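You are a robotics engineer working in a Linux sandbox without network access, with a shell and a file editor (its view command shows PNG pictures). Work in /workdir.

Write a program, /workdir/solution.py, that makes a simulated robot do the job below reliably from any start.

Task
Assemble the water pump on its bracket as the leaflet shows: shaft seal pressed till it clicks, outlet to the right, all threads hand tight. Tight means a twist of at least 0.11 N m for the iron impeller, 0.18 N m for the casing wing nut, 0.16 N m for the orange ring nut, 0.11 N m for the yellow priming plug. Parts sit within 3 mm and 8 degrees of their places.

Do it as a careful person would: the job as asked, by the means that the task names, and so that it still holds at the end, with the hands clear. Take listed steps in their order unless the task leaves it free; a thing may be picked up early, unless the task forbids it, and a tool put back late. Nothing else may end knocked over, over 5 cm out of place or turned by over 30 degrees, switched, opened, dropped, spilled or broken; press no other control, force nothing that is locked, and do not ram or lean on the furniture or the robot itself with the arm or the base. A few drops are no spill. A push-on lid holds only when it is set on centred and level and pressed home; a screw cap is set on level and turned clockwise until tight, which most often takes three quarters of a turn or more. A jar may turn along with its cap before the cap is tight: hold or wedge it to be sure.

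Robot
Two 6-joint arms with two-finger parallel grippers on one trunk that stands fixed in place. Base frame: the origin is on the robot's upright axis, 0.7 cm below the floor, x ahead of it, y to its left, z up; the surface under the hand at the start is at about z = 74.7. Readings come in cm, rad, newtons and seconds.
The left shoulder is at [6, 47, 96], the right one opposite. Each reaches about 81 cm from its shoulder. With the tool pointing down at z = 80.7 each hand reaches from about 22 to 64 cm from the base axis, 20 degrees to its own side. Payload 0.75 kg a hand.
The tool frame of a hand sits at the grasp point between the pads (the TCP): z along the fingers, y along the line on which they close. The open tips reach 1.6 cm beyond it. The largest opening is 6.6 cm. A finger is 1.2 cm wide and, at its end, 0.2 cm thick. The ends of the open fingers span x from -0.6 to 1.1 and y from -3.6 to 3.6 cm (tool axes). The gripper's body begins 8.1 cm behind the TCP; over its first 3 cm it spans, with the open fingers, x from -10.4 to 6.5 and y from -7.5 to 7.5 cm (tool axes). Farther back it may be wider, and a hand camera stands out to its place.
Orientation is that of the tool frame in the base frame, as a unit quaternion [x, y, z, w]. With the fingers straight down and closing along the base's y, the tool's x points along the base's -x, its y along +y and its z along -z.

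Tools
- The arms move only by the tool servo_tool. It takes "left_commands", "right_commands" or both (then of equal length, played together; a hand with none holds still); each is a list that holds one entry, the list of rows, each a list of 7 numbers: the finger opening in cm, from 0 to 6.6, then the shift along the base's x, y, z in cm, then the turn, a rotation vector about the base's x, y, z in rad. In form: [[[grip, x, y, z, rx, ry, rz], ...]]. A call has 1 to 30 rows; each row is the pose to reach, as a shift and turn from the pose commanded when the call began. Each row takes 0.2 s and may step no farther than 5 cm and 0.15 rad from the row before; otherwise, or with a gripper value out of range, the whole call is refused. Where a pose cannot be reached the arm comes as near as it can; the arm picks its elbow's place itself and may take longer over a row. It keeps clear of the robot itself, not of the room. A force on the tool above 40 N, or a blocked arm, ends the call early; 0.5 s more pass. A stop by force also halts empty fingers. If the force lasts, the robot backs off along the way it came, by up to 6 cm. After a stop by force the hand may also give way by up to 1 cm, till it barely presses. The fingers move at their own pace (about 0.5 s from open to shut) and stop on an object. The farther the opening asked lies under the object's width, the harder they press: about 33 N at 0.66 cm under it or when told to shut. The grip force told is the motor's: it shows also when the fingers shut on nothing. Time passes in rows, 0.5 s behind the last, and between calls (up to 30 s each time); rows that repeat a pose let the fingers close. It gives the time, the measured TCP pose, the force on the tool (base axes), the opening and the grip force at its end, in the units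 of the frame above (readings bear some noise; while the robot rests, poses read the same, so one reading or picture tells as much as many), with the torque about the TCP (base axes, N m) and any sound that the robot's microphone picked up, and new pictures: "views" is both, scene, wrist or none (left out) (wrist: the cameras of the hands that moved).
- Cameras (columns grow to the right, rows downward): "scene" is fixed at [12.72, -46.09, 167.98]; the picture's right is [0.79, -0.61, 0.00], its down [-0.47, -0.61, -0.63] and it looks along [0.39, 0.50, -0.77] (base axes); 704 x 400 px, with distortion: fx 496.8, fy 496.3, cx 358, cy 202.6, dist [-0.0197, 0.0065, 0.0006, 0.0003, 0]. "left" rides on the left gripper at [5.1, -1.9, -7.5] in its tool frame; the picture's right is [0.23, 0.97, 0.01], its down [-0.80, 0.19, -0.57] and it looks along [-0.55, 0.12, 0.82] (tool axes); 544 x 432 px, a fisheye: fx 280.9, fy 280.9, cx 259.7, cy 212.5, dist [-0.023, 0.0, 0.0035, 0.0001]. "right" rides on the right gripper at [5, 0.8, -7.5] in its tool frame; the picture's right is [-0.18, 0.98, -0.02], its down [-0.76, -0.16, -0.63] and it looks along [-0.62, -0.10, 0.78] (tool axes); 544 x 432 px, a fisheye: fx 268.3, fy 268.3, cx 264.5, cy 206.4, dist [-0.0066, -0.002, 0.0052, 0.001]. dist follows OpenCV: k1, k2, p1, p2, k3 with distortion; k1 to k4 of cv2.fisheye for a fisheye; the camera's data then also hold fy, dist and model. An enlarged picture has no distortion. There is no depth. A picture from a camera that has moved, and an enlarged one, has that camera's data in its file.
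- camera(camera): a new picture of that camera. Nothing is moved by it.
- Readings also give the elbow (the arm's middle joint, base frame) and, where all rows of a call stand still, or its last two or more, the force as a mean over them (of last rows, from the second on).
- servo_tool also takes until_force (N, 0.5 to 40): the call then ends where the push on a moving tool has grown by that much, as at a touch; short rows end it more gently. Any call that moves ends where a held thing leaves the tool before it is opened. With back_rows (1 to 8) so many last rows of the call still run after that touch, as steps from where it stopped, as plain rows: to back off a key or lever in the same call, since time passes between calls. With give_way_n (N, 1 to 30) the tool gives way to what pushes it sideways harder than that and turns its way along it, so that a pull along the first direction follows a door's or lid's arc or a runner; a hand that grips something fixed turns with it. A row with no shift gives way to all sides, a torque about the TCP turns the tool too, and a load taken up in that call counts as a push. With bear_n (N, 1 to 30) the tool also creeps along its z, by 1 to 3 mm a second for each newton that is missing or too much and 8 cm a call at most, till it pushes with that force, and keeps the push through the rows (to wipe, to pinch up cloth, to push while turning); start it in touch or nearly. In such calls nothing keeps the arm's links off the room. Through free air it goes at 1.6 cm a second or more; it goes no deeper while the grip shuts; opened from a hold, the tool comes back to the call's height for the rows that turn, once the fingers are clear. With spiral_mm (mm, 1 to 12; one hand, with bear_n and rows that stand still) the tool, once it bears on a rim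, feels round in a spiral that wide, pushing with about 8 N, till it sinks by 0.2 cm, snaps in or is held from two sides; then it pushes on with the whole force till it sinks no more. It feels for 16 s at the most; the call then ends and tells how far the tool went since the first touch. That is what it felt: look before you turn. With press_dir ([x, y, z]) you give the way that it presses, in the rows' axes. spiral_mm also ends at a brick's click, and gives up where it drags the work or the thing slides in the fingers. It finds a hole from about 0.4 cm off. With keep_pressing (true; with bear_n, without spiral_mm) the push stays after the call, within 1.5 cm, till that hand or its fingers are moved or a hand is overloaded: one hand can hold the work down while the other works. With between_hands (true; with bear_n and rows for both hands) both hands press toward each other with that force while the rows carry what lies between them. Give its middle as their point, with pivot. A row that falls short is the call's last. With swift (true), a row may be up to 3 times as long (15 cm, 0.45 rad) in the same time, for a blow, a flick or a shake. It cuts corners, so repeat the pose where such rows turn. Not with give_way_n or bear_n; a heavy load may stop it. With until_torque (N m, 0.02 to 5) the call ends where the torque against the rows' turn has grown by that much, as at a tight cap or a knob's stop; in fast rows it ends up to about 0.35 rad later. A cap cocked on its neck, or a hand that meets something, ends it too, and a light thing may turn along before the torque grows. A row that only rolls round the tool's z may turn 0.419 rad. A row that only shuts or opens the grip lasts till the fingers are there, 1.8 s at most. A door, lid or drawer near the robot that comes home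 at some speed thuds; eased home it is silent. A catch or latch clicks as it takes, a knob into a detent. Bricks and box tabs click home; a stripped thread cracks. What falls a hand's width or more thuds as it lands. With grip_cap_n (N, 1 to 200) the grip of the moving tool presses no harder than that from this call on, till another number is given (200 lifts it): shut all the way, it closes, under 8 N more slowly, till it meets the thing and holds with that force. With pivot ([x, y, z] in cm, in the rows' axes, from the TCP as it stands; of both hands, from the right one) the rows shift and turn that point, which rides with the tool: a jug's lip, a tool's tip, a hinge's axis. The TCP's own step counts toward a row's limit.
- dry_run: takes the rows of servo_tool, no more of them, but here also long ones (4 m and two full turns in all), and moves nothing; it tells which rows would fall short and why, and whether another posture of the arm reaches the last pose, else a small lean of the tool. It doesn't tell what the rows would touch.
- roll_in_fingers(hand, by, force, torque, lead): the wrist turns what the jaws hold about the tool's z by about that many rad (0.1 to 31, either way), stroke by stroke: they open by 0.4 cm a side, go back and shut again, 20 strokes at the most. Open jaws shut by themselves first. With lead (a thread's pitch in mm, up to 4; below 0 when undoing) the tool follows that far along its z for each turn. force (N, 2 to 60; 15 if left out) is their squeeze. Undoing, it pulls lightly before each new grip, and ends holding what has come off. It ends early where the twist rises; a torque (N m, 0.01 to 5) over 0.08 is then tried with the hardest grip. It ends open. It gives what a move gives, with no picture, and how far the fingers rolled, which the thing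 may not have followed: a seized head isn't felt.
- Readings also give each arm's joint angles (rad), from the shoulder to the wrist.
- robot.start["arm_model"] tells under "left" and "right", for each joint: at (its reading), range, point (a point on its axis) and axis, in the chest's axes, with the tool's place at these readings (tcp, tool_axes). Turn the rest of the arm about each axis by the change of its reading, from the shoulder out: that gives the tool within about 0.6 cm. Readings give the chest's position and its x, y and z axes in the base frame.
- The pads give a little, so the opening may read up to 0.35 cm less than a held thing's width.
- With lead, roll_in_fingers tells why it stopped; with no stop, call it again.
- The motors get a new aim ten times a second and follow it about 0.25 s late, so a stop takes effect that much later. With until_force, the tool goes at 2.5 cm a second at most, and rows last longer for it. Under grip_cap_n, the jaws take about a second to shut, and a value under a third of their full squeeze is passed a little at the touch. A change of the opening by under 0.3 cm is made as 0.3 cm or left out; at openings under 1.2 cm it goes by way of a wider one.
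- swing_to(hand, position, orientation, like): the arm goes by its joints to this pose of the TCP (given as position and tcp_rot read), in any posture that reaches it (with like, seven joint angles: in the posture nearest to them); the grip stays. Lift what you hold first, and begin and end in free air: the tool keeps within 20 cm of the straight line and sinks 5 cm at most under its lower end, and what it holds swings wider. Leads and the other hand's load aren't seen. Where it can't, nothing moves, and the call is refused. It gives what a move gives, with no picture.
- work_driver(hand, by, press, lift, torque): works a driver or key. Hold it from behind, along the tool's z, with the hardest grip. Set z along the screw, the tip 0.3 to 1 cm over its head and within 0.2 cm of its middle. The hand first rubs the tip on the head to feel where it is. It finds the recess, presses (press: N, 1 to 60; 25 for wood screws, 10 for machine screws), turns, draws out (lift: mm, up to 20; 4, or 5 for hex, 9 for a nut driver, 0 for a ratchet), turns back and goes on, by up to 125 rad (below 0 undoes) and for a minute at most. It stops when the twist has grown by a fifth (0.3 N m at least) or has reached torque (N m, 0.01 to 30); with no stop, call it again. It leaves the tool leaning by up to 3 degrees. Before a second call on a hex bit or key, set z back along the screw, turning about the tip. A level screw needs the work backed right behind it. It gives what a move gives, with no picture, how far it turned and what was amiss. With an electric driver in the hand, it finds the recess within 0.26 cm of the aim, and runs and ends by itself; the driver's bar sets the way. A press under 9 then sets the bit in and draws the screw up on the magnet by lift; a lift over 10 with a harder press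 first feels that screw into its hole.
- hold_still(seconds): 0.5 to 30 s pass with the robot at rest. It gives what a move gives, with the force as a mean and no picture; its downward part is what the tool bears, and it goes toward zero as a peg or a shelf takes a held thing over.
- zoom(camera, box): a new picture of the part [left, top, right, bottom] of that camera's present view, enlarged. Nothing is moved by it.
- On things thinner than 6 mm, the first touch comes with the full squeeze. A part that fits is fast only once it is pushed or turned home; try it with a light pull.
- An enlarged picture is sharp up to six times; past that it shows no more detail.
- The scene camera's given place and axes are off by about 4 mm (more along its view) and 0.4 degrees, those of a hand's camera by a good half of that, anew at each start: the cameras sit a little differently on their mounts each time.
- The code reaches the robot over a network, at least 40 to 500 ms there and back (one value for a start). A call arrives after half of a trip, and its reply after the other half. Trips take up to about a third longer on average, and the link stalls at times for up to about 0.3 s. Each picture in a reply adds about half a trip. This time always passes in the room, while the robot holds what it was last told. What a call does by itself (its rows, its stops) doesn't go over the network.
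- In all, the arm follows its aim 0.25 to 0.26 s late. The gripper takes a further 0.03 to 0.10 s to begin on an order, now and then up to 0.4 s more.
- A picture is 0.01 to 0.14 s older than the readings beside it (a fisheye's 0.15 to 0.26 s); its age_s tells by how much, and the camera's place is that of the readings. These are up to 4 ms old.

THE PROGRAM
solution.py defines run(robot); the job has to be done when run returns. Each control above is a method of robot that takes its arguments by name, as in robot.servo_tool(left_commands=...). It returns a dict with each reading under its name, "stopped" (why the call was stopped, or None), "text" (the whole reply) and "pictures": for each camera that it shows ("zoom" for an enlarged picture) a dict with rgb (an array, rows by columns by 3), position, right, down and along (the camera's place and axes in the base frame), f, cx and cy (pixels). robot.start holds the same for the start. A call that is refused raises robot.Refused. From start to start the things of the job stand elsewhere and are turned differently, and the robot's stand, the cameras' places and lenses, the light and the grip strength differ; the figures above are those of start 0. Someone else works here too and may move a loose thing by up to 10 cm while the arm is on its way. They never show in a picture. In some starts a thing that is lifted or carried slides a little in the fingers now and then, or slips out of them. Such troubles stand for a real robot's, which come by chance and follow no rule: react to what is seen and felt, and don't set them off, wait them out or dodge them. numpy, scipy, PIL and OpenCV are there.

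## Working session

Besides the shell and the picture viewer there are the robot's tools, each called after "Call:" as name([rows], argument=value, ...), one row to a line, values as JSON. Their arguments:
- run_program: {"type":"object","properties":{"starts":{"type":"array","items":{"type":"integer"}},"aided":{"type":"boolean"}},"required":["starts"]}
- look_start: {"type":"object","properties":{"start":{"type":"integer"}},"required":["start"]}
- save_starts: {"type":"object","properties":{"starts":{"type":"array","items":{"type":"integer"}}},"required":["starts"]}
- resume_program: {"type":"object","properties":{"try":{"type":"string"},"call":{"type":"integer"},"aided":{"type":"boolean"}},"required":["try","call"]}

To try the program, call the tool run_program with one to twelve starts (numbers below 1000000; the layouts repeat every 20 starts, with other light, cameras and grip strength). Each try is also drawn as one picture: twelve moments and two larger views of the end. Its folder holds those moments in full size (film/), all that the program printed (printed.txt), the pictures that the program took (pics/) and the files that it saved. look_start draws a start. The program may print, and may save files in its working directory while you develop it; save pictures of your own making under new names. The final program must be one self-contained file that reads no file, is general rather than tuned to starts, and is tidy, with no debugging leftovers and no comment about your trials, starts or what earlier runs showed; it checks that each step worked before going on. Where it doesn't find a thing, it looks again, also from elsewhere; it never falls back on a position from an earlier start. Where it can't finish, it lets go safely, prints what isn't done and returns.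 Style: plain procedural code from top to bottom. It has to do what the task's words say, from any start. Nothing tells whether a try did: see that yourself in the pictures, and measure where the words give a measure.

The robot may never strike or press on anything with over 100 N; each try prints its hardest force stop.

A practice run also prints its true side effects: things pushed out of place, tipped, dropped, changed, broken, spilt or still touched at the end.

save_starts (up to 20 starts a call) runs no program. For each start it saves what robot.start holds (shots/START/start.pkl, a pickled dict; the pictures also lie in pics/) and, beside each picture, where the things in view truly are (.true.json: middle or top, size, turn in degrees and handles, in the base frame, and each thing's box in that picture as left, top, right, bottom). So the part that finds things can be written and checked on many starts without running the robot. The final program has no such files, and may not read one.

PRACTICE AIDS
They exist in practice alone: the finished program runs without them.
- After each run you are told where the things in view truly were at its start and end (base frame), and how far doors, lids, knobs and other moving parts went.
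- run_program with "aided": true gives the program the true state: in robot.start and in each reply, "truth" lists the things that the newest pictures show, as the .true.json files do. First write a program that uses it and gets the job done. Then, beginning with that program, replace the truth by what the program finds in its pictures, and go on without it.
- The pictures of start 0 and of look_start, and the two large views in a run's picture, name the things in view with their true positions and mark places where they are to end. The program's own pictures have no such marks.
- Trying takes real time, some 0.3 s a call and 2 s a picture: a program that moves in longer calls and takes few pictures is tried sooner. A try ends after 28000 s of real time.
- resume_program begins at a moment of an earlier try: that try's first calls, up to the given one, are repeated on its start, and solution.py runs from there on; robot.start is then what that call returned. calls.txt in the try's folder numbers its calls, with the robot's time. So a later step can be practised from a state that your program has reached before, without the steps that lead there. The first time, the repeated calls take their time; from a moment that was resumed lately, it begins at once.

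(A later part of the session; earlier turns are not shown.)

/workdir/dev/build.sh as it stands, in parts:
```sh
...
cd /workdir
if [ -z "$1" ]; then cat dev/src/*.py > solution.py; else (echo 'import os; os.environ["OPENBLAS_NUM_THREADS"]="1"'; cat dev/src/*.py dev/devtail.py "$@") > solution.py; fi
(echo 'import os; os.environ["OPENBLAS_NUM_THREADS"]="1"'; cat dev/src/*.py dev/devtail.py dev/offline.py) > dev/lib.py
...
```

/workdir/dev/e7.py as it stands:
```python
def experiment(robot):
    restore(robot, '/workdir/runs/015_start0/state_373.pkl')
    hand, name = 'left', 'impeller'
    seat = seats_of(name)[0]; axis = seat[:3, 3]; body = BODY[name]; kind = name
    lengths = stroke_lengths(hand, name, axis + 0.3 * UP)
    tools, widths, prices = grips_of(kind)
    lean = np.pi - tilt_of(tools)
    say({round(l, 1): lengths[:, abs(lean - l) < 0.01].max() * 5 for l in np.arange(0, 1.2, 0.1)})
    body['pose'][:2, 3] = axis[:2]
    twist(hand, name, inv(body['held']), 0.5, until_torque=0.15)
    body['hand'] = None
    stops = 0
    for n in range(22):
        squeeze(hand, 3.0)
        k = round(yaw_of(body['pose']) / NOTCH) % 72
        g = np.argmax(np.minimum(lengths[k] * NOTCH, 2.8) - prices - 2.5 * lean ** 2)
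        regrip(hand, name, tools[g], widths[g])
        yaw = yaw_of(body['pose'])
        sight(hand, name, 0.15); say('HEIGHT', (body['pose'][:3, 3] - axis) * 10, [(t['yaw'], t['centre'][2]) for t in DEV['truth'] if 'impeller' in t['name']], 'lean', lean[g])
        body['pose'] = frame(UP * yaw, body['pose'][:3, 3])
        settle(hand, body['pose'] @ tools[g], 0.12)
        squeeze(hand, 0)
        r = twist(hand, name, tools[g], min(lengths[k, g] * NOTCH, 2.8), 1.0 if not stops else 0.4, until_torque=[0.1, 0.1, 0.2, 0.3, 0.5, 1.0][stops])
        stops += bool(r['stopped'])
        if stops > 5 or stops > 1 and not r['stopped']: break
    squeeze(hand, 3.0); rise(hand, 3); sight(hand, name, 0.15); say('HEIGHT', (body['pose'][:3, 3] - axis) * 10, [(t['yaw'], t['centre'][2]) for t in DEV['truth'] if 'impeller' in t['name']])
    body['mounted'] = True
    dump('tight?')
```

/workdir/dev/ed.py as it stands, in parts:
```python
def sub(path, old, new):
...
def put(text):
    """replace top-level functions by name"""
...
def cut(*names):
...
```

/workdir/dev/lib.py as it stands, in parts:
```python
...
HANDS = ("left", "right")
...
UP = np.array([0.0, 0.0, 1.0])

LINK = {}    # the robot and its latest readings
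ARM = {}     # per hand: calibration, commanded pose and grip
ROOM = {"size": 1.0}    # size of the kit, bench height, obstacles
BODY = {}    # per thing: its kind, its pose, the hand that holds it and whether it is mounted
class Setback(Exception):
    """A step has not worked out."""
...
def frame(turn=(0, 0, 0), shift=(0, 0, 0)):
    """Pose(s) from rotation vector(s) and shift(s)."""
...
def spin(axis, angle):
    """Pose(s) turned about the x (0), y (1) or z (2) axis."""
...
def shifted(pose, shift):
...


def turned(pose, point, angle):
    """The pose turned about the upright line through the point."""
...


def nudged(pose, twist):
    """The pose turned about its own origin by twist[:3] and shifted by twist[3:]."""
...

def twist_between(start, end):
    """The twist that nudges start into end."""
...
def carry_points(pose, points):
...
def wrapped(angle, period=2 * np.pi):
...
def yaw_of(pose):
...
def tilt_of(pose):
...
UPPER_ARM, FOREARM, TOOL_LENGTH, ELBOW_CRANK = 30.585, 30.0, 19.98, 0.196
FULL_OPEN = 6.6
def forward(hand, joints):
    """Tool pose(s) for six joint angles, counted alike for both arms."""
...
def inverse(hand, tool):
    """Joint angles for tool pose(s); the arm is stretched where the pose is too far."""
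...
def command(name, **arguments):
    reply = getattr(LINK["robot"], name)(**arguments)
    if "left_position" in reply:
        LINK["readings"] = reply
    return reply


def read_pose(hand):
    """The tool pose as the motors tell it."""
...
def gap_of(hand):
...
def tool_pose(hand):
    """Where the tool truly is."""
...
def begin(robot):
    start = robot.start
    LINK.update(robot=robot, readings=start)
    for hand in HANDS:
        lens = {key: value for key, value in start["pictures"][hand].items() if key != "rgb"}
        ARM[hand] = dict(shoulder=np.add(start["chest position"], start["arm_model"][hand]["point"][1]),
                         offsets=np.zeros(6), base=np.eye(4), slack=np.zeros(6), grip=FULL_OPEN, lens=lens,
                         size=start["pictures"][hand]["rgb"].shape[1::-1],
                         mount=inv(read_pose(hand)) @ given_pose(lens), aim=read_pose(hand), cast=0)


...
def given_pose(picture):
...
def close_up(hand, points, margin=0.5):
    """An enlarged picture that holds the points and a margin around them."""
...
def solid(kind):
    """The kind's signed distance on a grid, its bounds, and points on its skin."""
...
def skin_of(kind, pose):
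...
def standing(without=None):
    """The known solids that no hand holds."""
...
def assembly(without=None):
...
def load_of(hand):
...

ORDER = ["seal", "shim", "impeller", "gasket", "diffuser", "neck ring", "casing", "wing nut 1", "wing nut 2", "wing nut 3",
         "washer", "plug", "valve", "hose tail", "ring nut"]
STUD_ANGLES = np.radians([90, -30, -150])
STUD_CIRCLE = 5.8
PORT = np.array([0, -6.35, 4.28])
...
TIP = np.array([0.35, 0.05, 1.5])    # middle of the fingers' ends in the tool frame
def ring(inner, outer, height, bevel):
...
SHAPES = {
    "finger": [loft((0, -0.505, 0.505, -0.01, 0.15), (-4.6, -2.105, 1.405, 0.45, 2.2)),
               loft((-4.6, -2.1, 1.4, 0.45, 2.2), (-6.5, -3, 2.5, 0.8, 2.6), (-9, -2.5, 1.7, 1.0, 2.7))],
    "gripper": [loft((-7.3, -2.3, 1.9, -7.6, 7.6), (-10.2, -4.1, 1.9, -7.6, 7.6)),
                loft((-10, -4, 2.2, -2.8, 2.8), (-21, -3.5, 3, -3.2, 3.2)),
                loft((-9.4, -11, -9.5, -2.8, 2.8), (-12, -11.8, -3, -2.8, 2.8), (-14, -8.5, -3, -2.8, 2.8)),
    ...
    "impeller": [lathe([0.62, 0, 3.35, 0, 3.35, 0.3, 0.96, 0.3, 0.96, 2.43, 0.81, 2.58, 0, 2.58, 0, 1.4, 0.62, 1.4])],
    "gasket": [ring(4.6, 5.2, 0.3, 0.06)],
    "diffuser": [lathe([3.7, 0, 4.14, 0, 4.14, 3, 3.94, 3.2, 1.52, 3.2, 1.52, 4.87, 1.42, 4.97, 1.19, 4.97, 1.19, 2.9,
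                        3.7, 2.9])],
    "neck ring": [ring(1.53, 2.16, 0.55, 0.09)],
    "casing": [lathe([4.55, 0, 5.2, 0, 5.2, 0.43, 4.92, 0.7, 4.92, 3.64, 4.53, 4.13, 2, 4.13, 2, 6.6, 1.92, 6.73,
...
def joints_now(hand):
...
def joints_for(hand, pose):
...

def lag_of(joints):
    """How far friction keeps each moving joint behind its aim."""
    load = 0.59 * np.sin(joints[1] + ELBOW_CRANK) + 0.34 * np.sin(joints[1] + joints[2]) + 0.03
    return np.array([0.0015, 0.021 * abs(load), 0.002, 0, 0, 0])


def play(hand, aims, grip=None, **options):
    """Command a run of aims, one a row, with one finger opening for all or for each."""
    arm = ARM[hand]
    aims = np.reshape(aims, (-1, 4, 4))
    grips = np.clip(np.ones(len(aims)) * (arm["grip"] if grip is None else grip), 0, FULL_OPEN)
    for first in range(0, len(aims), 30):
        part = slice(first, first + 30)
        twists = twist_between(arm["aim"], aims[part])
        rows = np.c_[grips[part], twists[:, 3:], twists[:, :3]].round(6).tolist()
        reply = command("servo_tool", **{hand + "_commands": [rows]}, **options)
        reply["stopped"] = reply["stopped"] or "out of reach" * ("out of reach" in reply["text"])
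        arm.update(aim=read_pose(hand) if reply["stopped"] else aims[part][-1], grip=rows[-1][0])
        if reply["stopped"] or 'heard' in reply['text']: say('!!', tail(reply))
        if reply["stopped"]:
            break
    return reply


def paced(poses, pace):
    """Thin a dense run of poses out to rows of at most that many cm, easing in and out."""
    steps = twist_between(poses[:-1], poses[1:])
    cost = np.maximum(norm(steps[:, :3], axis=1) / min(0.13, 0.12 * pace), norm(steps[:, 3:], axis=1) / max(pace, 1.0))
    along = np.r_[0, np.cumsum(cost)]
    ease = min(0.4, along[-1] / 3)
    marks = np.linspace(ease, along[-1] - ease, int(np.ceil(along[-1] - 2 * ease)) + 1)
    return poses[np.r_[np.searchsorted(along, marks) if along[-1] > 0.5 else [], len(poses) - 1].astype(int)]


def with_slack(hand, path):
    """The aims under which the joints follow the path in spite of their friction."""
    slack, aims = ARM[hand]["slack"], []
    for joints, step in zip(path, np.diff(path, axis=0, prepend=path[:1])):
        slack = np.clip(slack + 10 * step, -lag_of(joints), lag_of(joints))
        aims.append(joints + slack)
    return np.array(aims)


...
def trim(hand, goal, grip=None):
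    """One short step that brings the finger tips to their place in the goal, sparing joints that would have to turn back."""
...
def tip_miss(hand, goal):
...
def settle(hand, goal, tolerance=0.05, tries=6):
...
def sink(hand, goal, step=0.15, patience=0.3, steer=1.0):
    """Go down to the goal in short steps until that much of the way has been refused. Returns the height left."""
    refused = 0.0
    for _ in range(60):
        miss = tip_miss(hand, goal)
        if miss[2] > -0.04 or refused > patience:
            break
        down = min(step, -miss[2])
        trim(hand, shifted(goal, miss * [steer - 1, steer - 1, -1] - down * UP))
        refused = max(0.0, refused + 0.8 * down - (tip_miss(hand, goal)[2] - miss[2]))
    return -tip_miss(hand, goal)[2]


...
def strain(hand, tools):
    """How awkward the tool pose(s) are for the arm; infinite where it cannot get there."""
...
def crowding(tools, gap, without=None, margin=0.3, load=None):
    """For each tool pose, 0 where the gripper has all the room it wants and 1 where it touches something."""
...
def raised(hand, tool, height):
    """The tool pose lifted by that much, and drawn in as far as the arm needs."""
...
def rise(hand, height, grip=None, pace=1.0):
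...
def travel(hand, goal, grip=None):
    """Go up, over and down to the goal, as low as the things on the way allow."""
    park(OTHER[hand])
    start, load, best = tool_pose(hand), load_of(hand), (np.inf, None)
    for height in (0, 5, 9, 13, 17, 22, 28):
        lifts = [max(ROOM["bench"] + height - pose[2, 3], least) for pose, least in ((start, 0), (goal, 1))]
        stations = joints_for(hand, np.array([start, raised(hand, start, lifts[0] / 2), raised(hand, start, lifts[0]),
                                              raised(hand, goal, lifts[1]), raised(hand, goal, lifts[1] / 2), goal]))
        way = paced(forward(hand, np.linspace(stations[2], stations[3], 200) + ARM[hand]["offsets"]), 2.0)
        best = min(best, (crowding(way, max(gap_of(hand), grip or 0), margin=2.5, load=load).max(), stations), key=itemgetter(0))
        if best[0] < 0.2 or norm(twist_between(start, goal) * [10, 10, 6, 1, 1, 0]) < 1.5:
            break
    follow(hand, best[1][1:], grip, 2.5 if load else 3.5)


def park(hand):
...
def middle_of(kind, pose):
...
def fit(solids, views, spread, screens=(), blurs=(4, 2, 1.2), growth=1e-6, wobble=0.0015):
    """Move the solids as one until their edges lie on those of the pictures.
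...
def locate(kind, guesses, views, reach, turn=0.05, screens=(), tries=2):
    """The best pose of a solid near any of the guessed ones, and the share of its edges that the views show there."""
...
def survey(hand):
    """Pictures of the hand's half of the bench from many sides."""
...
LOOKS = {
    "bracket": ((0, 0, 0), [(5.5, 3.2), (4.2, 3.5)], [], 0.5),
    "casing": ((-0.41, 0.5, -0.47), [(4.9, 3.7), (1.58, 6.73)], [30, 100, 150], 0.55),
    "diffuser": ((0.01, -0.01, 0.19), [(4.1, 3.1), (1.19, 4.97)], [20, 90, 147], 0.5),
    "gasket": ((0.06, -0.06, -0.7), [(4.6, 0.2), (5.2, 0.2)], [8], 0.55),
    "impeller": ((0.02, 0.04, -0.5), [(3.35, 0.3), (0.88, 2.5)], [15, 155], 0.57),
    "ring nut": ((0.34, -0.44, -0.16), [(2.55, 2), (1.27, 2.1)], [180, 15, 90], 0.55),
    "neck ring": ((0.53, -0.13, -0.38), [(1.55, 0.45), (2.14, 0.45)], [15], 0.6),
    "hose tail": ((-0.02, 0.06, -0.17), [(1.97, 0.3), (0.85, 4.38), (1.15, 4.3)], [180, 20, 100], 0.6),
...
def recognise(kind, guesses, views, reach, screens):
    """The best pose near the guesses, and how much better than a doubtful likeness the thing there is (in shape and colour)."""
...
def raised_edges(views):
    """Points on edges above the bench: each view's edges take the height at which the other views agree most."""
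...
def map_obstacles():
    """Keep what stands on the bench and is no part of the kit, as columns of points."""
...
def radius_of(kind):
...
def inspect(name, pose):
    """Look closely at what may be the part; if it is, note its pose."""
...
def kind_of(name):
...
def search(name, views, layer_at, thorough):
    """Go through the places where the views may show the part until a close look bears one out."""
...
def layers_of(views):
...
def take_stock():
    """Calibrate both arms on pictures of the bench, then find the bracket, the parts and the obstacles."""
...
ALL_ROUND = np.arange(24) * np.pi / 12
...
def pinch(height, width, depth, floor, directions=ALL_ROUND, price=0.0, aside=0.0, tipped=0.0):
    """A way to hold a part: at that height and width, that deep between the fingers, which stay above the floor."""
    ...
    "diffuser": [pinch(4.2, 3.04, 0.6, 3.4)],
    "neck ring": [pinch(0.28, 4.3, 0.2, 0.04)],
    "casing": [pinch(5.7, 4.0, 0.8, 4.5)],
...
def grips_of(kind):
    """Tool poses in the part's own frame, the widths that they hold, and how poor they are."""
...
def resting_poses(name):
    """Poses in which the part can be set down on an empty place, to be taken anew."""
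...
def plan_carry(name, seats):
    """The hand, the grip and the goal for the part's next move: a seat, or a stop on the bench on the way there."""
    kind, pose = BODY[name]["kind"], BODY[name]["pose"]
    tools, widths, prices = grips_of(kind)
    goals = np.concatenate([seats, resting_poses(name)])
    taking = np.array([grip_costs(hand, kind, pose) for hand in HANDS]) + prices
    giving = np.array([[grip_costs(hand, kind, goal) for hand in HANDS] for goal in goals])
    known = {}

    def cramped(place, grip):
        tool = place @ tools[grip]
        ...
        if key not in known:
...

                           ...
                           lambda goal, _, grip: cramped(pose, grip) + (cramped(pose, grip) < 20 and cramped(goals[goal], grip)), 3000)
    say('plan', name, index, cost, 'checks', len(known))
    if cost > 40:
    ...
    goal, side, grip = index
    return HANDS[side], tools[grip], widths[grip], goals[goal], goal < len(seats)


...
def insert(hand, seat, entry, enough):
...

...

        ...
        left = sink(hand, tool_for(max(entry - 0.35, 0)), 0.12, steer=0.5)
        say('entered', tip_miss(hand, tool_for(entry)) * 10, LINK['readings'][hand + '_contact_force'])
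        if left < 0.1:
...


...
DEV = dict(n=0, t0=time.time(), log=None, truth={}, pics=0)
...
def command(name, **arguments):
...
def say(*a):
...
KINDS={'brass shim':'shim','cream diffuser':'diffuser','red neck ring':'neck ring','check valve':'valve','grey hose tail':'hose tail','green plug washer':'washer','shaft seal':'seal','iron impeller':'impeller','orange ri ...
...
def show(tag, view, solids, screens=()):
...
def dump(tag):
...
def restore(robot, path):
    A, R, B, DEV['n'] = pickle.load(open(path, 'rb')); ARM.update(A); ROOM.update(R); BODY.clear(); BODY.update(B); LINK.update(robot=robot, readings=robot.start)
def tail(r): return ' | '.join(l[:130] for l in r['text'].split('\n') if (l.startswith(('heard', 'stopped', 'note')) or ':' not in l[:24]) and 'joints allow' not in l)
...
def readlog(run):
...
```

```bash
cd /workdir/dev; python3 - <<'EOF'
from ed import *
import lib
L=lib.readlog('/workdir/runs/015_start0'); print([(x[0],x[3].get('heard')) for x in L[1:] if 'heard' in x[3]['text']], [x[3]['stopped'] for x in L[1:] if x[3]['stopped']])
sub('15','ring(1.53, 2.16, 0.55, 0.09)','ring(1.6, 2.24, 0.64, 0.06)')
sub('15','ring(4.6, 5.2, 0.3, 0.06)','ring(4.55, 5.23, 0.22, 0.05)')
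sub('35','[(1.55, 0.45), (2.14, 0.45)]','[(1.6, 0.55), (2.22, 0.55)]')
sub('40','pinch(0.28, 4.3, 0.2, 0.04)','pinch(0.32, 4.48, 0.25, 0.04)')
sub('10','''        LINK["readings"] = reply
''','''        LINK["readings"] = reply
    LINK["heard"] += str(reply.get("heard") or "")
''')
sub('10','LINK.update(robot=robot, readings=start)','LINK.update(robot=robot, readings=start, heard="")')
sub('devtail.py','LINK.update(robot=robot, readings=robot.start)','LINK.update(robot=robot, readings=robot.start, heard="")')
sub('10','''given_pose(lens), aim=read_pose(hand), cast=0)
''','''given_pose(lens), cast=0)
        ARM[hand]["aim"] = forward(hand, joints_now(hand) - sag_of(joints_now(hand)))
''')
sub('10','# the robot and its latest readings','# the robot, its latest readings and the sounds that it has heard')
put('''
def lag_of(joints):
    """How far friction keeps each moving joint behind its aim."""
    return np.array([0.0015, 0.75 * abs(sag_of(joints)[1]), 0.003, 0, 0, 0])


def sag_of(joints):
    """How far the arm's weight draws each joint past its aim."""
    upper, lower = np.sin(joints[1] + ELBOW_CRANK), np.sin(joints[1] + joints[2])
    return np.array([0, 0.0165 * upper + 0.0095 * lower + 0.0008, 0.004 * lower, 0, 0, 0])


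def follow(hand, stations, grip=None, pace=4.0, trust=0.8):
    """Move the joints through the stations in spite of friction and sag; shift the believed aim by a share of what was missed."""
    arm, aims = ARM[hand], []
    stations = np.vstack([inverse(hand, arm["aim"]) - arm["slack"] + sag_of(joints_now(hand)), stations])
    path = np.vstack([np.linspace(a, b, 2 + int(abs(b - a).max() / 0.003)) for a, b in zip(stations, stations[1:])])
    for joints, step in zip(path, np.diff(path, axis=0, prepend=path[:1])):
        arm["slack"] = np.clip(arm["slack"] + 10 * step, -lag_of(joints), lag_of(joints))
        aims.append(joints + arm["slack"] - sag_of(joints))
    reply = play(hand, paced(forward(hand, aims), pace), grip)
    if not reply["stopped"]:
        arm["aim"] = nudged(arm["aim"], trust * twist_between(forward(hand, path[-1]), read_pose(hand)))
    return reply


def play(hand, aims, grip=None, **options):
    """Command a run of aims, one a row, and a finger opening."""
    arm, aims = ARM[hand], np.reshape(aims, (-1, 4, 4))
    arm["grip"] = arm["grip"] if grip is None else float(np.clip(grip, 0, FULL_OPEN))
    for first in range(0, len(aims), 30):
        twists = twist_between(arm["aim"], aims[first:first + 30])
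        rows = np.c_[np.full(len(twists), arm["grip"]), twists[:, 3:], twists[:, :3]].round(6).tolist()
        reply = command("servo_tool", **{hand + "_commands": [rows]}, **options)
        if reply["stopped"] or tail(reply): say('!!', tail(reply))
        if reply["stopped"] or "out of reach" in reply["text"]:
            arm.update(aim=read_pose(hand), slack=lag_of(joints_now(hand)))
            return dict(reply, stopped=True)
        arm["aim"] = nudged(arm["aim"], twists[-1])
    return reply


def grip_costs(hand, kind, pose, lift=1.5):
    """For each grip on the part at that pose, how awkward it is there and that much higher, the things around it aside."""
    tools = pose @ grips_of(kind)[0]
    lowest = skin_of(kind, pose)[:, 2].min()
    corners = np.vstack([piece["corners"].reshape(-1, 3) for piece in SHAPES["gripper"]])
    fine = ((tools[:, 2, 2] < -0.3) & (abs(tools[:, 2, 1]) < 0.45)
            & (carry_points(tools, corners)[..., 2].min(1) > np.clip(lowest, ROOM["bench"], ROOM["bench"] + 1) + 0.5)
            & (carry_points(tools, TIP + [[0.5, 0, 0], [-0.5, 0, 0]])[..., 2].min(1) > lowest - 0.1))
    costs = np.full(len(tools), np.inf)
    costs[fine] = (np.maximum(strain(hand, tools[fine]), strain(hand, shifted(tools[fine], lift * UP)))
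                   + 1.5 * np.arccos(-tools[fine, 2, 2].clip(-1)) ** 2 + 12 * tools[fine, 2, 1] ** 2)
    return costs
''')
cut('with_slack')
sub('20','''        if miss[2] > -0.04 or refused > patience:
            break
        down = min(step, -miss[2])
        trim(hand, shifted(goal, miss * [steer - 1, steer - 1, -1] - down * UP))
''','''        down = min(step, -miss[2])
        if down < 0.04 or refused > patience or trim(hand, shifted(goal, miss * [steer - 1, steer - 1, -1] - down * UP))["stopped"]:
            break
''')
sub('20','''    follow(hand, best[1][1:], grip, 2.5 if load else 3.5)
''','''    if follow(hand, best[1][1:], grip, 2.5 if load else 3.5)["stopped"]:
        raise Setback(f"the {hand} arm was stopped on its way")
''')
sub('40','''    giving = np.array([[grip_costs(hand, kind, goal) for hand in HANDS] for goal in goals])
''','''    giving = np.array([[grip_costs(hand, kind, goal, SEATS[kind][1] + 0.7) for hand in HANDS] for goal in goals])
    if kind in TIGHT:
        giving[:len(seats)] += sum(np.minimum(np.roll(giving[:len(seats)], back, 0), 4) for back in (1, 2, 3, 4)) / 4
''')
sub('40','return HANDS[side], tools[grip], widths[grip], goals[goal]','return HANDS[side], grip, goals[goal]')
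sub('40',"say('plan', name, index, cost, 'checks', len(known))","say('plan', name, index and (HANDS[index[1]], bool(index[0] < len(seats)), np.degrees(np.pi - tilt_of(np.array([pose, goals[index[0]]]) @ tools[index[2]]))), cost, 'checks', len(known))")
EOF
cat > src/45_handle.py <<'EOF'


# ---------------------------------------------------------------- taking and setting down

WINGED = ("wing nut", "plug")
STIFFNESS = np.array([43.0, 265, 600, 600, 600, 600])    # of the joints, in N m per rad


def squeeze(hand, opening, force=200):
    return play(hand, [ARM[hand]["aim"]] * 2, opening, grip_cap_n=force)


def same_turn(kind, pose, like):
    """The pose turned about the part's own axis, as far as that changes nothing, to be nearest the other one."""
    turn = inv(pose) @ like
    angle = np.arctan2(turn[1, 0] - turn[0, 1], turn[0, 0] + turn[1, 1])
    return pose @ spin(2, angle - wrapped(angle, 2 * np.pi if kind == "casing" else np.pi if kind in WINGED else 1e-6))


def sight(hand, name, reach):
    """Measure anew where the part lies."""
    body = BODY[name]
    kind, old = body["kind"], body["pose"]
    view = close_up(hand, middle_of(kind, old), radius_of(kind) + reach + 0.2)
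    guesses = turned(old, middle_of(kind, old), np.arange(-3, 5) * np.pi / 8 if kind in WINGED else 0.0)
    pose, likeness = recognise(kind, guesses, [view], [reach, reach, 0.12], standing(name))
    say('sight', name, twist_between(old, same_turn(kind, pose, old)) * [57, 57, 57, 10, 10, 10], likeness); show('sight', view, [(kind, pose)], standing(name))
    if likeness < -0.2:
        raise Setback(f"the {name} is not where it was")
    body["pose"] = same_turn(kind, pose, old)


def levelled(pose):
    """The pose stood upright if it nearly is."""
    return frame(UP * yaw_of(pose), pose[:3, 3]) if tilt_of(pose) < 0.08 else pose


def depth_of(body, tool):
    """How far the finger tips are below the top of the part."""
    return skin_of(body["kind"], body["pose"])[:, 2].max() - carry_points(tool, TIP)[2]


def take(hand, name, grip):
    """Go to the part, grip it and lift it."""
    body = BODY[name]
    kind = body["kind"]
    tool, width, _ = (column[grip] for column in grips_of(kind))
    above = depth_of(body, body["pose"] @ tool) + 0.6
    travel(hand, raised(hand, levelled(body["pose"]) @ tool, above + 1.2), width + 1.0)
    for reach, height in ((0.8, above), (0.25, min(above, 0.45))):
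        sight(hand, name, reach)
        goal = levelled(body["pose"]) @ tool
        sink(hand, shifted(goal, height * UP), 0.5)
        settle(hand, shifted(goal, height * UP), 0.08)
    thin = solid(kind)["high"][2] < 0.7
    left = sink(hand, shifted(goal, -0.15 * thin * UP), 0.2, 0.15)
    say('at grip', left, tip_miss(hand, goal) * 10)
    squeeze(hand, width - 0.25 if kind == "neck ring" else 0)
    say('gap', gap_of(hand), width, LINK['readings'][hand + '_gripper_force'])
    if not 0.3 * width < gap_of(hand) < width + 0.3:
        raise Setback(f"the fingers have missed the {name}")
    body.update(hand=hand, held=inv(tool_pose(hand)) @ levelled(body["pose"]))
    rise(hand, 2.5)
    watch(hand)


def watch(hand, seat=None):
    """Measure how the part sits in the fingers and, given its seat, where that is from this posture."""
    body = load_of(hand)
    kind, pose = body["kind"], tool_pose(hand) @ body["held"]
    view = close_up(hand, np.vstack([skin_of(kind, pose), skin_of(kind, pose if seat is None else seat)]), 1.0)
    found, support = locate(kind, pose, [view], [0.3, 0.3, 0.3], 0.1, assembly())
    if support < LOOKS[kind][3] - 0.1:
        hinge = tool_pose(hand) @ frame(shift=TIP)
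        guesses = hinge @ spin(1, np.arange(-0.6, 0.61, 0.15)) @ inv(hinge) @ pose
        found, support = locate(kind, guesses, [view], [0.8, 0.8, 0.8], 0.15, assembly(), 4)
    move, support, _ = fit([(kind, found)], [view], np.repeat([0.05, 0.1], 3), assembly(), (2, 1.2))
    found = same_turn(kind, move @ found, pose)
    change = twist_between(body['held'], inv(tool_pose(hand)) @ found) * [57, 57, 57, 10, 10, 10]; show('watch', view, [(kind, found)], assembly())
    body.update(pose=found, held=inv(tool_pose(hand)) @ found)
    if seat is None or support < 0.25: say('watch', change, support)
    if support < 0.25:
        raise Setback(f"the {kind} is not in the fingers")
    if seat is None:
        return None
    sway, sure, _ = fit(assembly(), [view], np.repeat([0.001, 0.08], 3), [(kind, found)], (6, 3, 1.5))
    show('watch', view, [(k, sway @ p) for k, p in assembly()], [(kind, found)]); say('watch', change.round(1), support, 'sway', (twist_between(seat, sway @ seat)[3:] * 10).round(1), sure, 'off', (twist_between(sway @ seat, found) * [57, 57, 57, 10, 10, 10]).round(1))
    return sway @ seat


def let_go(hand):
    """Open the fingers a little. Returns the clockwise twist that they bore, by how far the wrist springs on."""
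    body, before = load_of(hand), tool_pose(hand)
    if body:
        body.update(hand=None, pose=before @ body["held"])
    squeeze(hand, gap_of(hand) + 1.1)
    return -WRIST_STIFFNESS * twist_between(before, tool_pose(hand))[2]


def set_down(hand, goal):
    tool = goal @ inv(load_of(hand)["held"])
    travel(hand, raised(hand, tool, 1.2))
    sink(hand, shifted(tool, -0.3 * UP), 0.25, 0.2)
    let_go(hand)
    rise(hand, 3)


def insert(hand, seat, height, enough):
    """Lower the held part over its guide, which begins at that height above the seat, until it is low enough."""
    body = load_of(hand)

    def tool_for(above):
        return shifted(seen, above * UP) @ inv(body["held"])

    seen = seat
    travel(hand, raised(hand, tool_for(0), height + 1.5))
    seen = watch(hand, seat)
    for attempt in range(10):
        follow(hand, joints_for(hand, tool_for(height + 0.7)), pace=1.0)
        sink(hand, tool_for(height + 0.3), 0.3)
        seen = shifted(watch(hand, seat), spin(2, 2.4 * attempt)[:3, 0] * 0.02 * max(attempt - 2, 0))
        settle(hand, tool_for(height + 0.15), 0.04, 10)
        say('aligned', (tip_miss(hand, tool_for(height)) * 10).round(1))
        if sink(hand, tool_for(max(height - 0.35, 0)), 0.12, steer=0.6) < 0.1:
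            sink(hand, tool_for(-0.2), 0.25, steer=0.4)
        say('down', (tip_miss(hand, tool_for(0)) * 10).round(1), LINK['readings'][hand + '_contact_force'])
        seen = watch(hand, seat)
        height = (body["pose"] - seen)[2, 3]
        if height < enough:
            return
    raise Setback(f"the {body['kind']} does not go on")


def press_home(hand):
    """Bear down on the held part harder and harder until it is heard to snap in."""
    aim, joints, tip = ARM[hand]["aim"], joints_now(hand), frame(shift=TIP)
    levers = twist_between(forward(hand, joints) @ tip, forward(hand, joints + 1e-4 * np.eye(6)) @ tip)[:, 5] / 1e-2
    for force in range(4, 45, 3):
        if snapped() or play(hand, [forward(hand, inverse(hand, aim) - force * levers / STIFFNESS)] * 3)["stopped"]:
            break
        say('press', LINK['readings'][hand + '_contact_force'])
    play(hand, aim)
    if not snapped():
        raise Setback("the seal has not clicked")


def snapped():
    return "snap" in LINK["heard"] or "click" in LINK["heard"]
EOF
cat > src/50_screw.py <<'EOF'


# ---------------------------------------------------------------- threads

NOTCH = np.pi / 36    # strokes are planned in steps of this angle
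WRIST_STIFFNESS = 10.0    # N m per rad
TIGHT = {"impeller": 0.11, "wing nut": 0.18, "plug": 0.11, "ring nut": 0.16}    # N m


def stroke_lengths(hand, name, place):
    """For each turn of the part at that place and each grip, through what angle the hand can turn it clockwise."""
    tools, widths, _ = grips_of(kind_of(name))
    poses = (frame(np.outer(NOTCH * np.arange(72), UP), place)[:, None] @ tools).reshape(-1, 4, 4)
    _, first, same = np.unique(np.round(poses.reshape(-1, 16), 3) + 0.0, axis=0, return_index=True, return_inverse=True)
    fine = (strain(hand, shifted(poses[first], UP)) < 1.5) & (poses[first, 2, 2] < -0.45) & (abs(poses[first, 2, 1]) < 0.1)
    for width in set(widths):
        own = fine & (widths[first % len(tools)] == width)
        fine[own] = crowding(poses[first[own]], width + 1.0, name) < 0.75
    fine = fine[same].reshape(72, -1)
    return NOTCH * (np.cumprod([np.roll(fine, back, 0) for back in range(37)], 0).sum(0) - 1)


def screw_home(hand, name, grip, seat):
    """Turn the held part down its thread, stroke by stroke, until it is tight."""
    body, axis = BODY[name], seat[:3, 3]
    kind = body["kind"]
    tools, widths, prices = grips_of(kind)
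    lengths = np.array([stroke_lengths(own, name, axis) for own in HANDS])
    merits = np.where(lengths > 0, lengths - 0.5 * prices - 2 * (np.pi - tilt_of(tools)) ** 2, -np.inf)
    say('strokes', np.degrees(lengths.max(2).max(1)), 'least', np.degrees(lengths.max(2).min(1)))
    tight = 0
    for _ in range(90):
        notch = round(yaw_of(body["pose"]) / NOTCH) % 72
        body["pose"] = frame(UP * yaw_of(body["pose"]), [*axis[:2], body["pose"][2, 3]])
        if not body["hand"]:
            choices = merits[:, notch] + np.array([[own == hand] for own in HANDS])
            if choices.max() == -np.inf:
                raise Setback(f"no grip can turn the {name}")
            side, grip = np.unravel_index(choices.argmax(), choices.shape)
            hand = HANDS[side]
            regrip(hand, body, body["pose"] @ tools[grip], widths[grip])
        tool = shifted(body["pose"] @ inv(body["held"]), -0.2 * UP)
        angle = max(lengths[HANDS.index(hand), notch, grip], 0.2)
        follow(hand, joints_for(hand, turned(tool, axis, np.linspace(0, -angle, 30)[1:])), pace=1.0, trust=0.0)
        say('twist', hand, np.degrees(angle), 'lean', np.degrees(np.pi - tilt_of(tool)), 'err', (twist_between(turned(tool, axis, -angle), tool_pose(hand)) * [57, 57, 57, 10, 10, 10]).round(1), 'Fz', LINK['readings'][hand + '_contact_force'][2], 'Mz', LINK['readings'][hand + '_moment'][2], 'gap', gap_of(hand))
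        twist = let_go(hand)
        if kind in WINGED:
            rise(hand, depth_of(body, tool_pose(hand)) + 0.8)
        sight(hand, name, 0.3)
        say('TORQUE', twist, 'height', body['pose'][2, 3] - axis[2], 'tilt', np.degrees(tilt_of(body['pose'])), near_truth(body))
        tight = tight + 1 if twist > TIGHT[kind] else 0
        if tight == 2:
            return hand
    raise Setback(f"the {name} does not get tight")


def regrip(hand, body, goal, width):
    """Shut the fingers anew on a part that sits on its thread."""
    if norm(tip_miss(hand, goal)) > 4:
        travel(hand, raised(hand, goal, depth_of(body, goal) + 0.8), width + 1.0)
    else:
        start = tool_pose(hand)
        end = shifted(goal, max(-tip_miss(hand, goal)[2], 0.2) * UP)
        joints = np.linspace(inverse(hand, start), inverse(hand, end), 20)
        tips = np.linspace(carry_points(start, TIP), carry_points(end, TIP), 20)
        way = shifted(forward(hand, joints), tips - carry_points(forward(hand, joints), [TIP])[:, 0])
        follow(hand, joints_for(hand, way[1:]), width + 1.0, trust=0.6)
    sink(hand, shifted(goal, 0.1 * UP), 0.6)
    settle(hand, goal, 0.12, 4)
    squeeze(hand, 0)
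    body.update(hand=hand, held=inv(goal) @ body["pose"])
EOF
cat > src/60_job.py <<'EOF'


# ---------------------------------------------------------------- the job

# per kind: height of its seat over the flange; how far above the seat it meets its guide; how far above it may come to rest
SEATS = {"seal": (0, 2.5, 0.6), "shim": (1.16, 1.34, 0.6), "impeller": (1.4, 1.14, 0.85), "gasket": (0, 0.4, 0.9),
         "diffuser": (0, 2.8, 0.2), "neck ring": (3.2, 1.77, 0.5), "casing": (0.3, 5.7, 0.3), "wing nut": (4.6, 1.4, 1.15),
         "washer": (4.58, 0.1, 0.3), "plug": (3.75, 1.08, 0.85), "valve": (6.31, 0.72, 0.3), "hose tail": (7.33, 1.25, 0.3),
         "ring nut": (5.96, 4.03, 0.85)}


def seats_of(name):
    """The poses in which the part may end."""
    kind = kind_of(name)
    place = UP * SEATS[kind][0] + (PORT * [1, 1, 0] if kind in ("washer", "plug") else 0)
    if kind == "wing nut":
        place = carry_points(spin(2, STUD_ANGLES[int(name[-1]) - 1]), place + [STUD_CIRCLE, 0, 0])
    return BODY["bracket"]["pose"] @ frame(np.outer([0] if kind == "casing" else ALL_ROUND, UP), place * ROOM["size"])


def mount(hand, name, grip, seat):
    """Put the held part in its place, make it fast, and see that it sits there."""
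    body = BODY[name]
    kind = body["kind"]
    insert(hand, seat, SEATS[kind][1] * ROOM["size"], SEATS[kind][2])
    if kind == "seal":
        press_home(hand)
    if kind in TIGHT:
        hand = screw_home(hand, name, grip, seat)
    else:
        let_go(hand)
    rise(hand, depth_of(body, tool_pose(hand)) + 2.5)
    sight(hand, name, 0.5)
    say('SEATED', name, (twist_between(seat, body['pose']) * [57, 57, 57, 10, 10, 10]).round(1), near_truth(body))
    if norm((body["pose"] - seat)[:3, 3]) > 0.4 or tilt_of(body["pose"]) > 0.1:
        raise Setback(f"the {name} does not sit in its place")
    body.update(mounted=True, pose=frame(UP * yaw_of(body["pose"] if kind in WINGED else seat), seat[:3, 3]))


def back_off(name):
    """After a setback: lay down what is held, free both hands and look where the part is."""
    for hand in HANDS:
        body = load_of(hand)
        if body and gap_of(hand) > 0.15 and LINK["readings"][hand + "_gripper_force"] > 3:
            rise(hand, SEATS[body["kind"]][1] + 1)
            places = resting_poses(name)
            set_down(hand, places[np.argmin(strain(hand, places @ inv(body["held"])) + (places @ inv(body["held"]))[:, 2, 2])])
        elif tool_pose(hand)[2, 3] < ROOM["bench"] + 20:
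            let_go(hand)
            rise(hand, 4)
    if name in BODY:
        inspect(name, BODY.pop(name)["pose"])


def find_again(name):
    """Go over the whole bench again for a part that is not where it was thought to be."""
    for hand in HANDS:
        park(hand)
    views = survey("left") + survey("right")
    layer_at = layers_of(views)
    if not (search(name, views, layer_at, False) or search(name, views, layer_at, True)):
        raise Setback(f"the {name} is not to be seen")
    ROOM["edges"] = raised_edges(views)
    map_obstacles()


def install(name, attempts=8):
    for _ in range(attempts):
        try:
            if name not in BODY:
                find_again(name)
            hand, grip, goal, final = plan_carry(name, seats_of(name))
            take(hand, name, grip)
            if final:
                return mount(hand, name, grip, goal)
            set_down(hand, goal)
            inspect(name, BODY.pop(name)["pose"])
        except Setback as trouble:
            say('SETBACK', trouble)
            back_off(name)
    raise Setback(f"the {name} could not be mounted")
EOF
cat >> devtail.py <<'EOF'
def near_truth(body):
    T = [t for t in (DEV['truth'] or []) if KINDS.get(t['name']) == body['kind']]
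    t = min(T, key=lambda t: norm(body['pose'][:3, 3] - t['centre']), default=None)
    return (t['centre'], t.get('yaw'), t.get('tilt')) if t else ''
EOF
cat > e8.py <<'EOF'
def experiment(robot):
    begin(robot)
    try: take_stock()
    finally: dump('stock')
    print('missing', set(ORDER) - set(BODY))
    skip = ['gasket'] + (['seal', 'shim', 'impeller'] if int(robot.start['left_position'][0] * 100) % 2 else [])
    for name in ORDER:
        if name in skip or name not in BODY: continue
        dump(name)
        if name == 'casing':
            for k in ORDER[6:]:
                if k[-1] not in '23': k = kind_of(k); SEATS[k] = (SEATS[k][0] - 0.3, SEATS[k][1] + 0.3 * (k in ('casing', 'wing nut')), SEATS[k][2] + 0.3 * (k == 'wing nut'))
        try: install(name, 3 if name == 'plug' else 2)
        except Exception:
            say(traceback.format_exc()[-300:]); print('FAILED', name)
            if name in ('casing', 'diffuser'): break
EOF
./b e8
```

```text
[(253, 'snap')] ['stopped in row 4 (right hand): the force on the tool passed its limit at 40 N (the readings are from after the stop); the commanded pose is now the measured one']
```

Call:
run_program(starts=[0,1,2,4], aided=true)

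```text
start 0: the program ran to its end; ended at 2747 s after 2047 calls; force stops 10, the hardest at 61 N; side effects: wp nut1 was turned back after it was tightened; picture: runs/018_start0/film.png
truly, at the start (base frame, cm): brass shim middle [49.9, -13.3, 76.5], turned -85.0 degrees; cream diffuser middle [32.5, 10.5, 77.1], turned -14.0 degrees; red neck ring middle [24.3, 22.1, 75.0]; large casing gasket middle [59.7, -16.6, 76.6], turned -84.0 degrees; blue pump casing middle [57.8, 22.4, 78.0], turned -81.0 degrees; check valve middle [66.8, -36.0, 75.8], turned 68.0 degrees; grey hose tail middle [55.2, 40.3, 76.9], turned -66.0 degrees; green plug washer middle [46.4, -20.4, 75.8], turned -61.0 degrees; shaft seal middle [61.8, -25.5, 76.2], turned 6.0 degrees; iron impeller middle [42.5, 22.3, 76.0], turned -14.0 degrees; casing wing nut middle [36.0, -6.1, 75.4], turned 39.0 degrees; casing wing nut middle [38.0, -1.1, 75.4], turned 82.0 degrees; casing wing nut middle [37.4, -15.2, 75.4], turned 139.0 degrees; orange ring nut middle [39.5, 36.5, 75.7], turned 112.0 degrees; yellow priming plug middle [73.9, -21.5, 75.8], turned -130.0 degrees; yellow tee spanner middle [54.2, -37.1, 79.9], turned 8.0 degrees
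truly, at the end (base frame, cm): brass shim middle [49.9, -13.3, 76.5], turned -85.0 degrees; red neck ring middle [24.3, 22.1, 75.0]; large casing gasket middle [59.7, -16.6, 76.6], turned -84.0 degrees; blue pump casing middle [48.7, 0.8, 81.2], turned -82.0 degrees; grey hose tail middle [48.5, 2.0, 87.0], turned -59.0 degrees; green plug washer middle [49.1, -3.8, 82.3], turned -30.0 degrees; shaft seal middle [61.8, -25.5, 76.2], turned 6.0 degrees; iron impeller middle [42.5, 22.3, 76.0], turned -14.0 degrees; casing wing nut middle [47.7, 7.6, 83.1], turned 160.0 degrees; casing wing nut middle [44.1, -1.5, 83.1], turned -160.0 degrees; casing wing nut middle [29.5, 3.0, 75.4], turned -179.0 degrees; orange ring nut middle [48.5, 2.0, 84.5], turned 67.0 degrees; yellow priming plug middle [73.9, -21.5, 75.8], turned -130.0 degrees; rubber grommet middle [39.0, 59.5, 76.5], turned -108.0 degrees; dowel sleeve middle [41.2, -54.9, 75.5], turned -58.0 degrees; rubber grommet middle [29.1, 63.6, 76.5], turned -96.0 degrees
missing set()
FAILED neck ring
FAILED wing nut 1
FAILED wing nut 2
FAILED wing nut 3
FAILED plug
FAILED ring nut
real 2449 cpu 131 pics 363 mem 399

start 1: the program ran to its end; ended at 2840 s after 2318 calls; force stops 7, the hardest at 49 N; side effects: wp valve is still touched; picture: runs/018_start1/film.png
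truly, at the start (base frame, cm): brass shim middle [49.8, -7.7, 74.9], turned -104.0 degrees; cream diffuser middle [63.1, 4.4, 76.3], turned 68.0 degrees; red neck ring middle [37.4, 43.7, 74.1]; large casing gasket middle [57.9, -12.2, 75.7], turned -92.0 degrees; blue pump casing middle [40.5, 30.1, 77.2], turned -32.0 degrees; check valve middle [70.8, -23.0, 74.9], turned 115.0 degrees; grey hose tail middle [61.9, 46.5, 76.0], turned -78.0 degrees; green plug washer middle [44.4, -13.3, 74.9], turned -91.0 degrees; shaft seal middle [37.4, -25.0, 74.4], turned 33.0 degrees; iron impeller middle [33.3, 15.9, 75.1], turned 90.0 degrees; casing wing nut middle [31.6, 3.4, 74.6], turned -93.0 degrees; casing wing nut middle [53.9, 1.0, 75.1], turned -48.0 degrees; casing wing nut middle [54.4, -27.1, 74.6], turned -163.0 degrees; orange ring nut middle [64.9, 27.5, 74.9], turned 127.0 degrees; yellow priming plug middle [34.4, -17.1, 74.9], turned -62.0 degrees; yellow tee spanner middle [46.2, -31.1, 79.2], turned -6.0 degrees
truly, at the end (base frame, cm): brass shim middle [50.6, -9.9, 74.9], turned -94.0 degrees; cream diffuser middle [50.4, 8.1, 79.6], turned 29.0 degrees; red neck ring middle [50.4, 7.9, 80.6]; large casing gasket middle [57.9, -12.2, 75.7], turned -92.0 degrees; blue pump casing middle [50.3, 6.9, 80.4], turned -96.0 degrees; check valve middle [28.8, -46.7, 102.4], turned 110.0 degrees; grey hose tail middle [61.9, 46.5, 76.0], turned -78.0 degrees; green plug washer middle [49.8, 1.9, 81.5], turned -145.0 degrees; iron impeller middle [50.4, 8.1, 79.7], turned -179.0 degrees; casing wing nut middle [50.0, 15.9, 74.7], turned -61.0 degrees; casing wing nut middle [53.9, 1.0, 75.1], turned -48.0 degrees; casing wing nut middle [45.1, 5.8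, 82.2], turned 39.0 degrees; orange ring nut middle [50.4, 8.2, 83.8], turned -67.0 degrees; yellow priming plug middle [49.7, 1.8, 82.5], turned -145.0 degrees; dowel sleeve middle [32.0, -44.5, 74.6], turned -64.0 degrees; dowel sleeve middle [38.4, -51.5, 74.6], turned -81.0 degrees
missing set()
FAILED shim
FAILED neck ring
FAILED wing nut 1
FAILED wing nut 2
FAILED plug
FAILED valve
FAILED hose tail
real 3305 cpu 115 pics 346 mem 405

start 2: the program ran to its end; ended at 3823 s after 2617 calls; force stops 1, the hardest at 40 N; side effects: none; picture: runs/018_start2/film.png
truly, at the start (base frame, cm): brass shim middle [49.1, -24.9, 75.4], turned -90.0 degrees; cream diffuser middle [37.1, -5.7, 76.0], turned -147.0 degrees; red neck ring middle [45.8, 14.6, 73.8]; large casing gasket middle [58.7, -28.6, 75.5], turned -96.0 degrees; blue pump casing middle [62.1, 6.1, 76.9], turned -91.0 degrees; check valve middle [34.2, -24.5, 74.6], turned 8.0 degrees; grey hose tail middle [50.2, 4.7, 75.7], turned 58.0 degrees; green plug washer middle [43.5, -27.5, 74.6], turned -59.0 degrees; shaft seal middle [72.3, -39.0, 74.1], turned 171.0 degrees; iron impeller middle [67.4, 19.2, 74.8], turned -81.0 degrees; casing wing nut middle [37.1, 5.8, 74.3], turned -21.0 degrees; casing wing nut middle [29.5, -40.9, 74.3], turned -7.0 degrees; casing wing nut middle [43.7, -15.8, 74.4], turned 75.0 degrees; orange ring nut middle [45.6, 36.9, 74.6], turned 33.0 degrees; yellow priming plug middle [63.8, -18.3, 74.6], turned 150.0 degrees; yellow tee spanner middle [47.4, -47.7, 78.7], turned -6.0 degrees
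truly, at the end (base frame, cm): brass shim middle [49.1, -24.9, 75.4], turned -90.0 degrees; large casing gasket middle [58.7, -28.6, 75.5], turned -96.0 degrees; blue pump casing middle [51.1, -9.7, 80.1], turned -96.0 degrees; check valve middle [51.3, -8.4, 83.9], turned 92.0 degrees; grey hose tail middle [51.3, -8.4, 86.0], turned 82.0 degrees; green plug washer middle [40.9, -19.9, 74.6], turned -144.0 degrees; shaft seal middle [72.3, -39.0, 74.1], turned 171.0 degrees; iron impeller middle [67.4, 19.2, 74.8], turned -81.0 degrees; casing wing nut middle [51.8, -2.7, 81.9], turned -54.0 degrees; casing wing nut middle [55.9, -11.7, 81.9], turned 17.0 degrees; casing wing nut middle [46.0, -10.8, 81.9], turned -90.0 degrees; orange ring nut middle [51.2, -8.5, 83.5], turned 60.0 degrees; yellow priming plug middle [36.4, -15.0, 74.5], turned -144.0 degrees; water pump leaflet middle [79.8, -14.0, 86.6], turned -91.0 degrees; rubber grommet middle [48.2, 52.9, 75.2], turned -103.0 degrees; rubber grommet middle [51.4, 54.4, 75.3], turned -96.0 degrees
missing set()
FAILED neck ring
FAILED wing nut 1
FAILED wing nut 3
FAILED plug
FAILED ring nut
real 3559 cpu 168 pics 425 mem 437

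start 4: the program ran to its end; ended at 2886 s after 1887 calls; force stops 6, the hardest at 58 N; side effects: wp nut0 was turned back after it was tightened; picture: runs/018_start4/film.png
truly, at the start (base frame, cm): brass shim middle [45.4, -22.2, 74.6], turned -91.0 degrees; cream diffuser middle [38.5, 9.4, 76.1], turned 92.0 degrees; red neck ring middle [29.5, 33.2, 73.8]; large casing gasket middle [59.0, -24.9, 75.5], turned -88.0 degrees; blue pump casing middle [60.7, 12.1, 77.0], turned -91.0 degrees; check valve middle [64.0, -12.0, 74.6], turned 92.0 degrees; grey hose tail middle [29.8, 15.8, 75.8], turned -16.0 degrees; green plug washer middle [44.7, -29.7, 74.6], turned -103.0 degrees; shaft seal middle [62.6, -41.1, 74.1], turned -105.0 degrees; iron impeller middle [70.9, 34.8, 74.8], turned 4.0 degrees; casing wing nut middle [38.9, -5.3, 74.3], turned -138.0 degrees; casing wing nut middle [29.1, -39.2, 74.3], turned -23.0 degrees; orange ring nut middle [46.2, 28.6, 74.6], turned 178.0 degrees; yellow priming plug middle [43.9, -9.0, 75.2], turned -19.0 degrees; yellow tee spanner middle [50.8, -44.7, 79.0], turned 0.0 degrees
truly, at the end (base frame, cm): brass shim middle [45.4, -22.2, 74.6], turned -91.0 degrees; red neck ring middle [29.7, 33.2, 73.8]; large casing gasket middle [59.0, -24.9, 75.5], turned -88.0 degrees; blue pump casing middle [51.0, -6.5, 80.3], turned -91.0 degrees; check valve middle [64.0, -12.0, 74.6], turned 92.0 degrees; grey hose tail middle [51.3, -4.9, 86.1], turned -61.0 degrees; green plug washer middle [33.0, 0.2, 73.6], turned -64.0 degrees; shaft seal middle [62.6, -41.1, 74.1], turned -105.0 degrees; iron impeller middle [70.9, 34.8, 74.8], turned 4.0 degrees; casing wing nut middle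 [45.8, -8.1, 82.6], turned -48.0 degrees; casing wing nut middle [51.0, 0.7, 82.1], turned -109.0 degrees; casing wing nut middle [56.1, -8.2, 82.1], turned 16.0 degrees; orange ring nut middle [32.8, 0.0, 74.6], turned 147.0 degrees; yellow priming plug middle [43.9, -9.0, 75.2], turned -19.0 degrees; yellow tee spanner middle [50.8, -44.7, 79.0], turned 0.0 degrees; rubber intake sleeve middle [37.1, -55.7, 74.8], turned -112.0 degrees
missing set()
FAILED neck ring
FAILED wing nut 1
FAILED wing nut 3
FAILED washer
FAILED plug
FAILED valve
FAILED ring nut
real 2282 cpu 131 pics 303 mem 415
```

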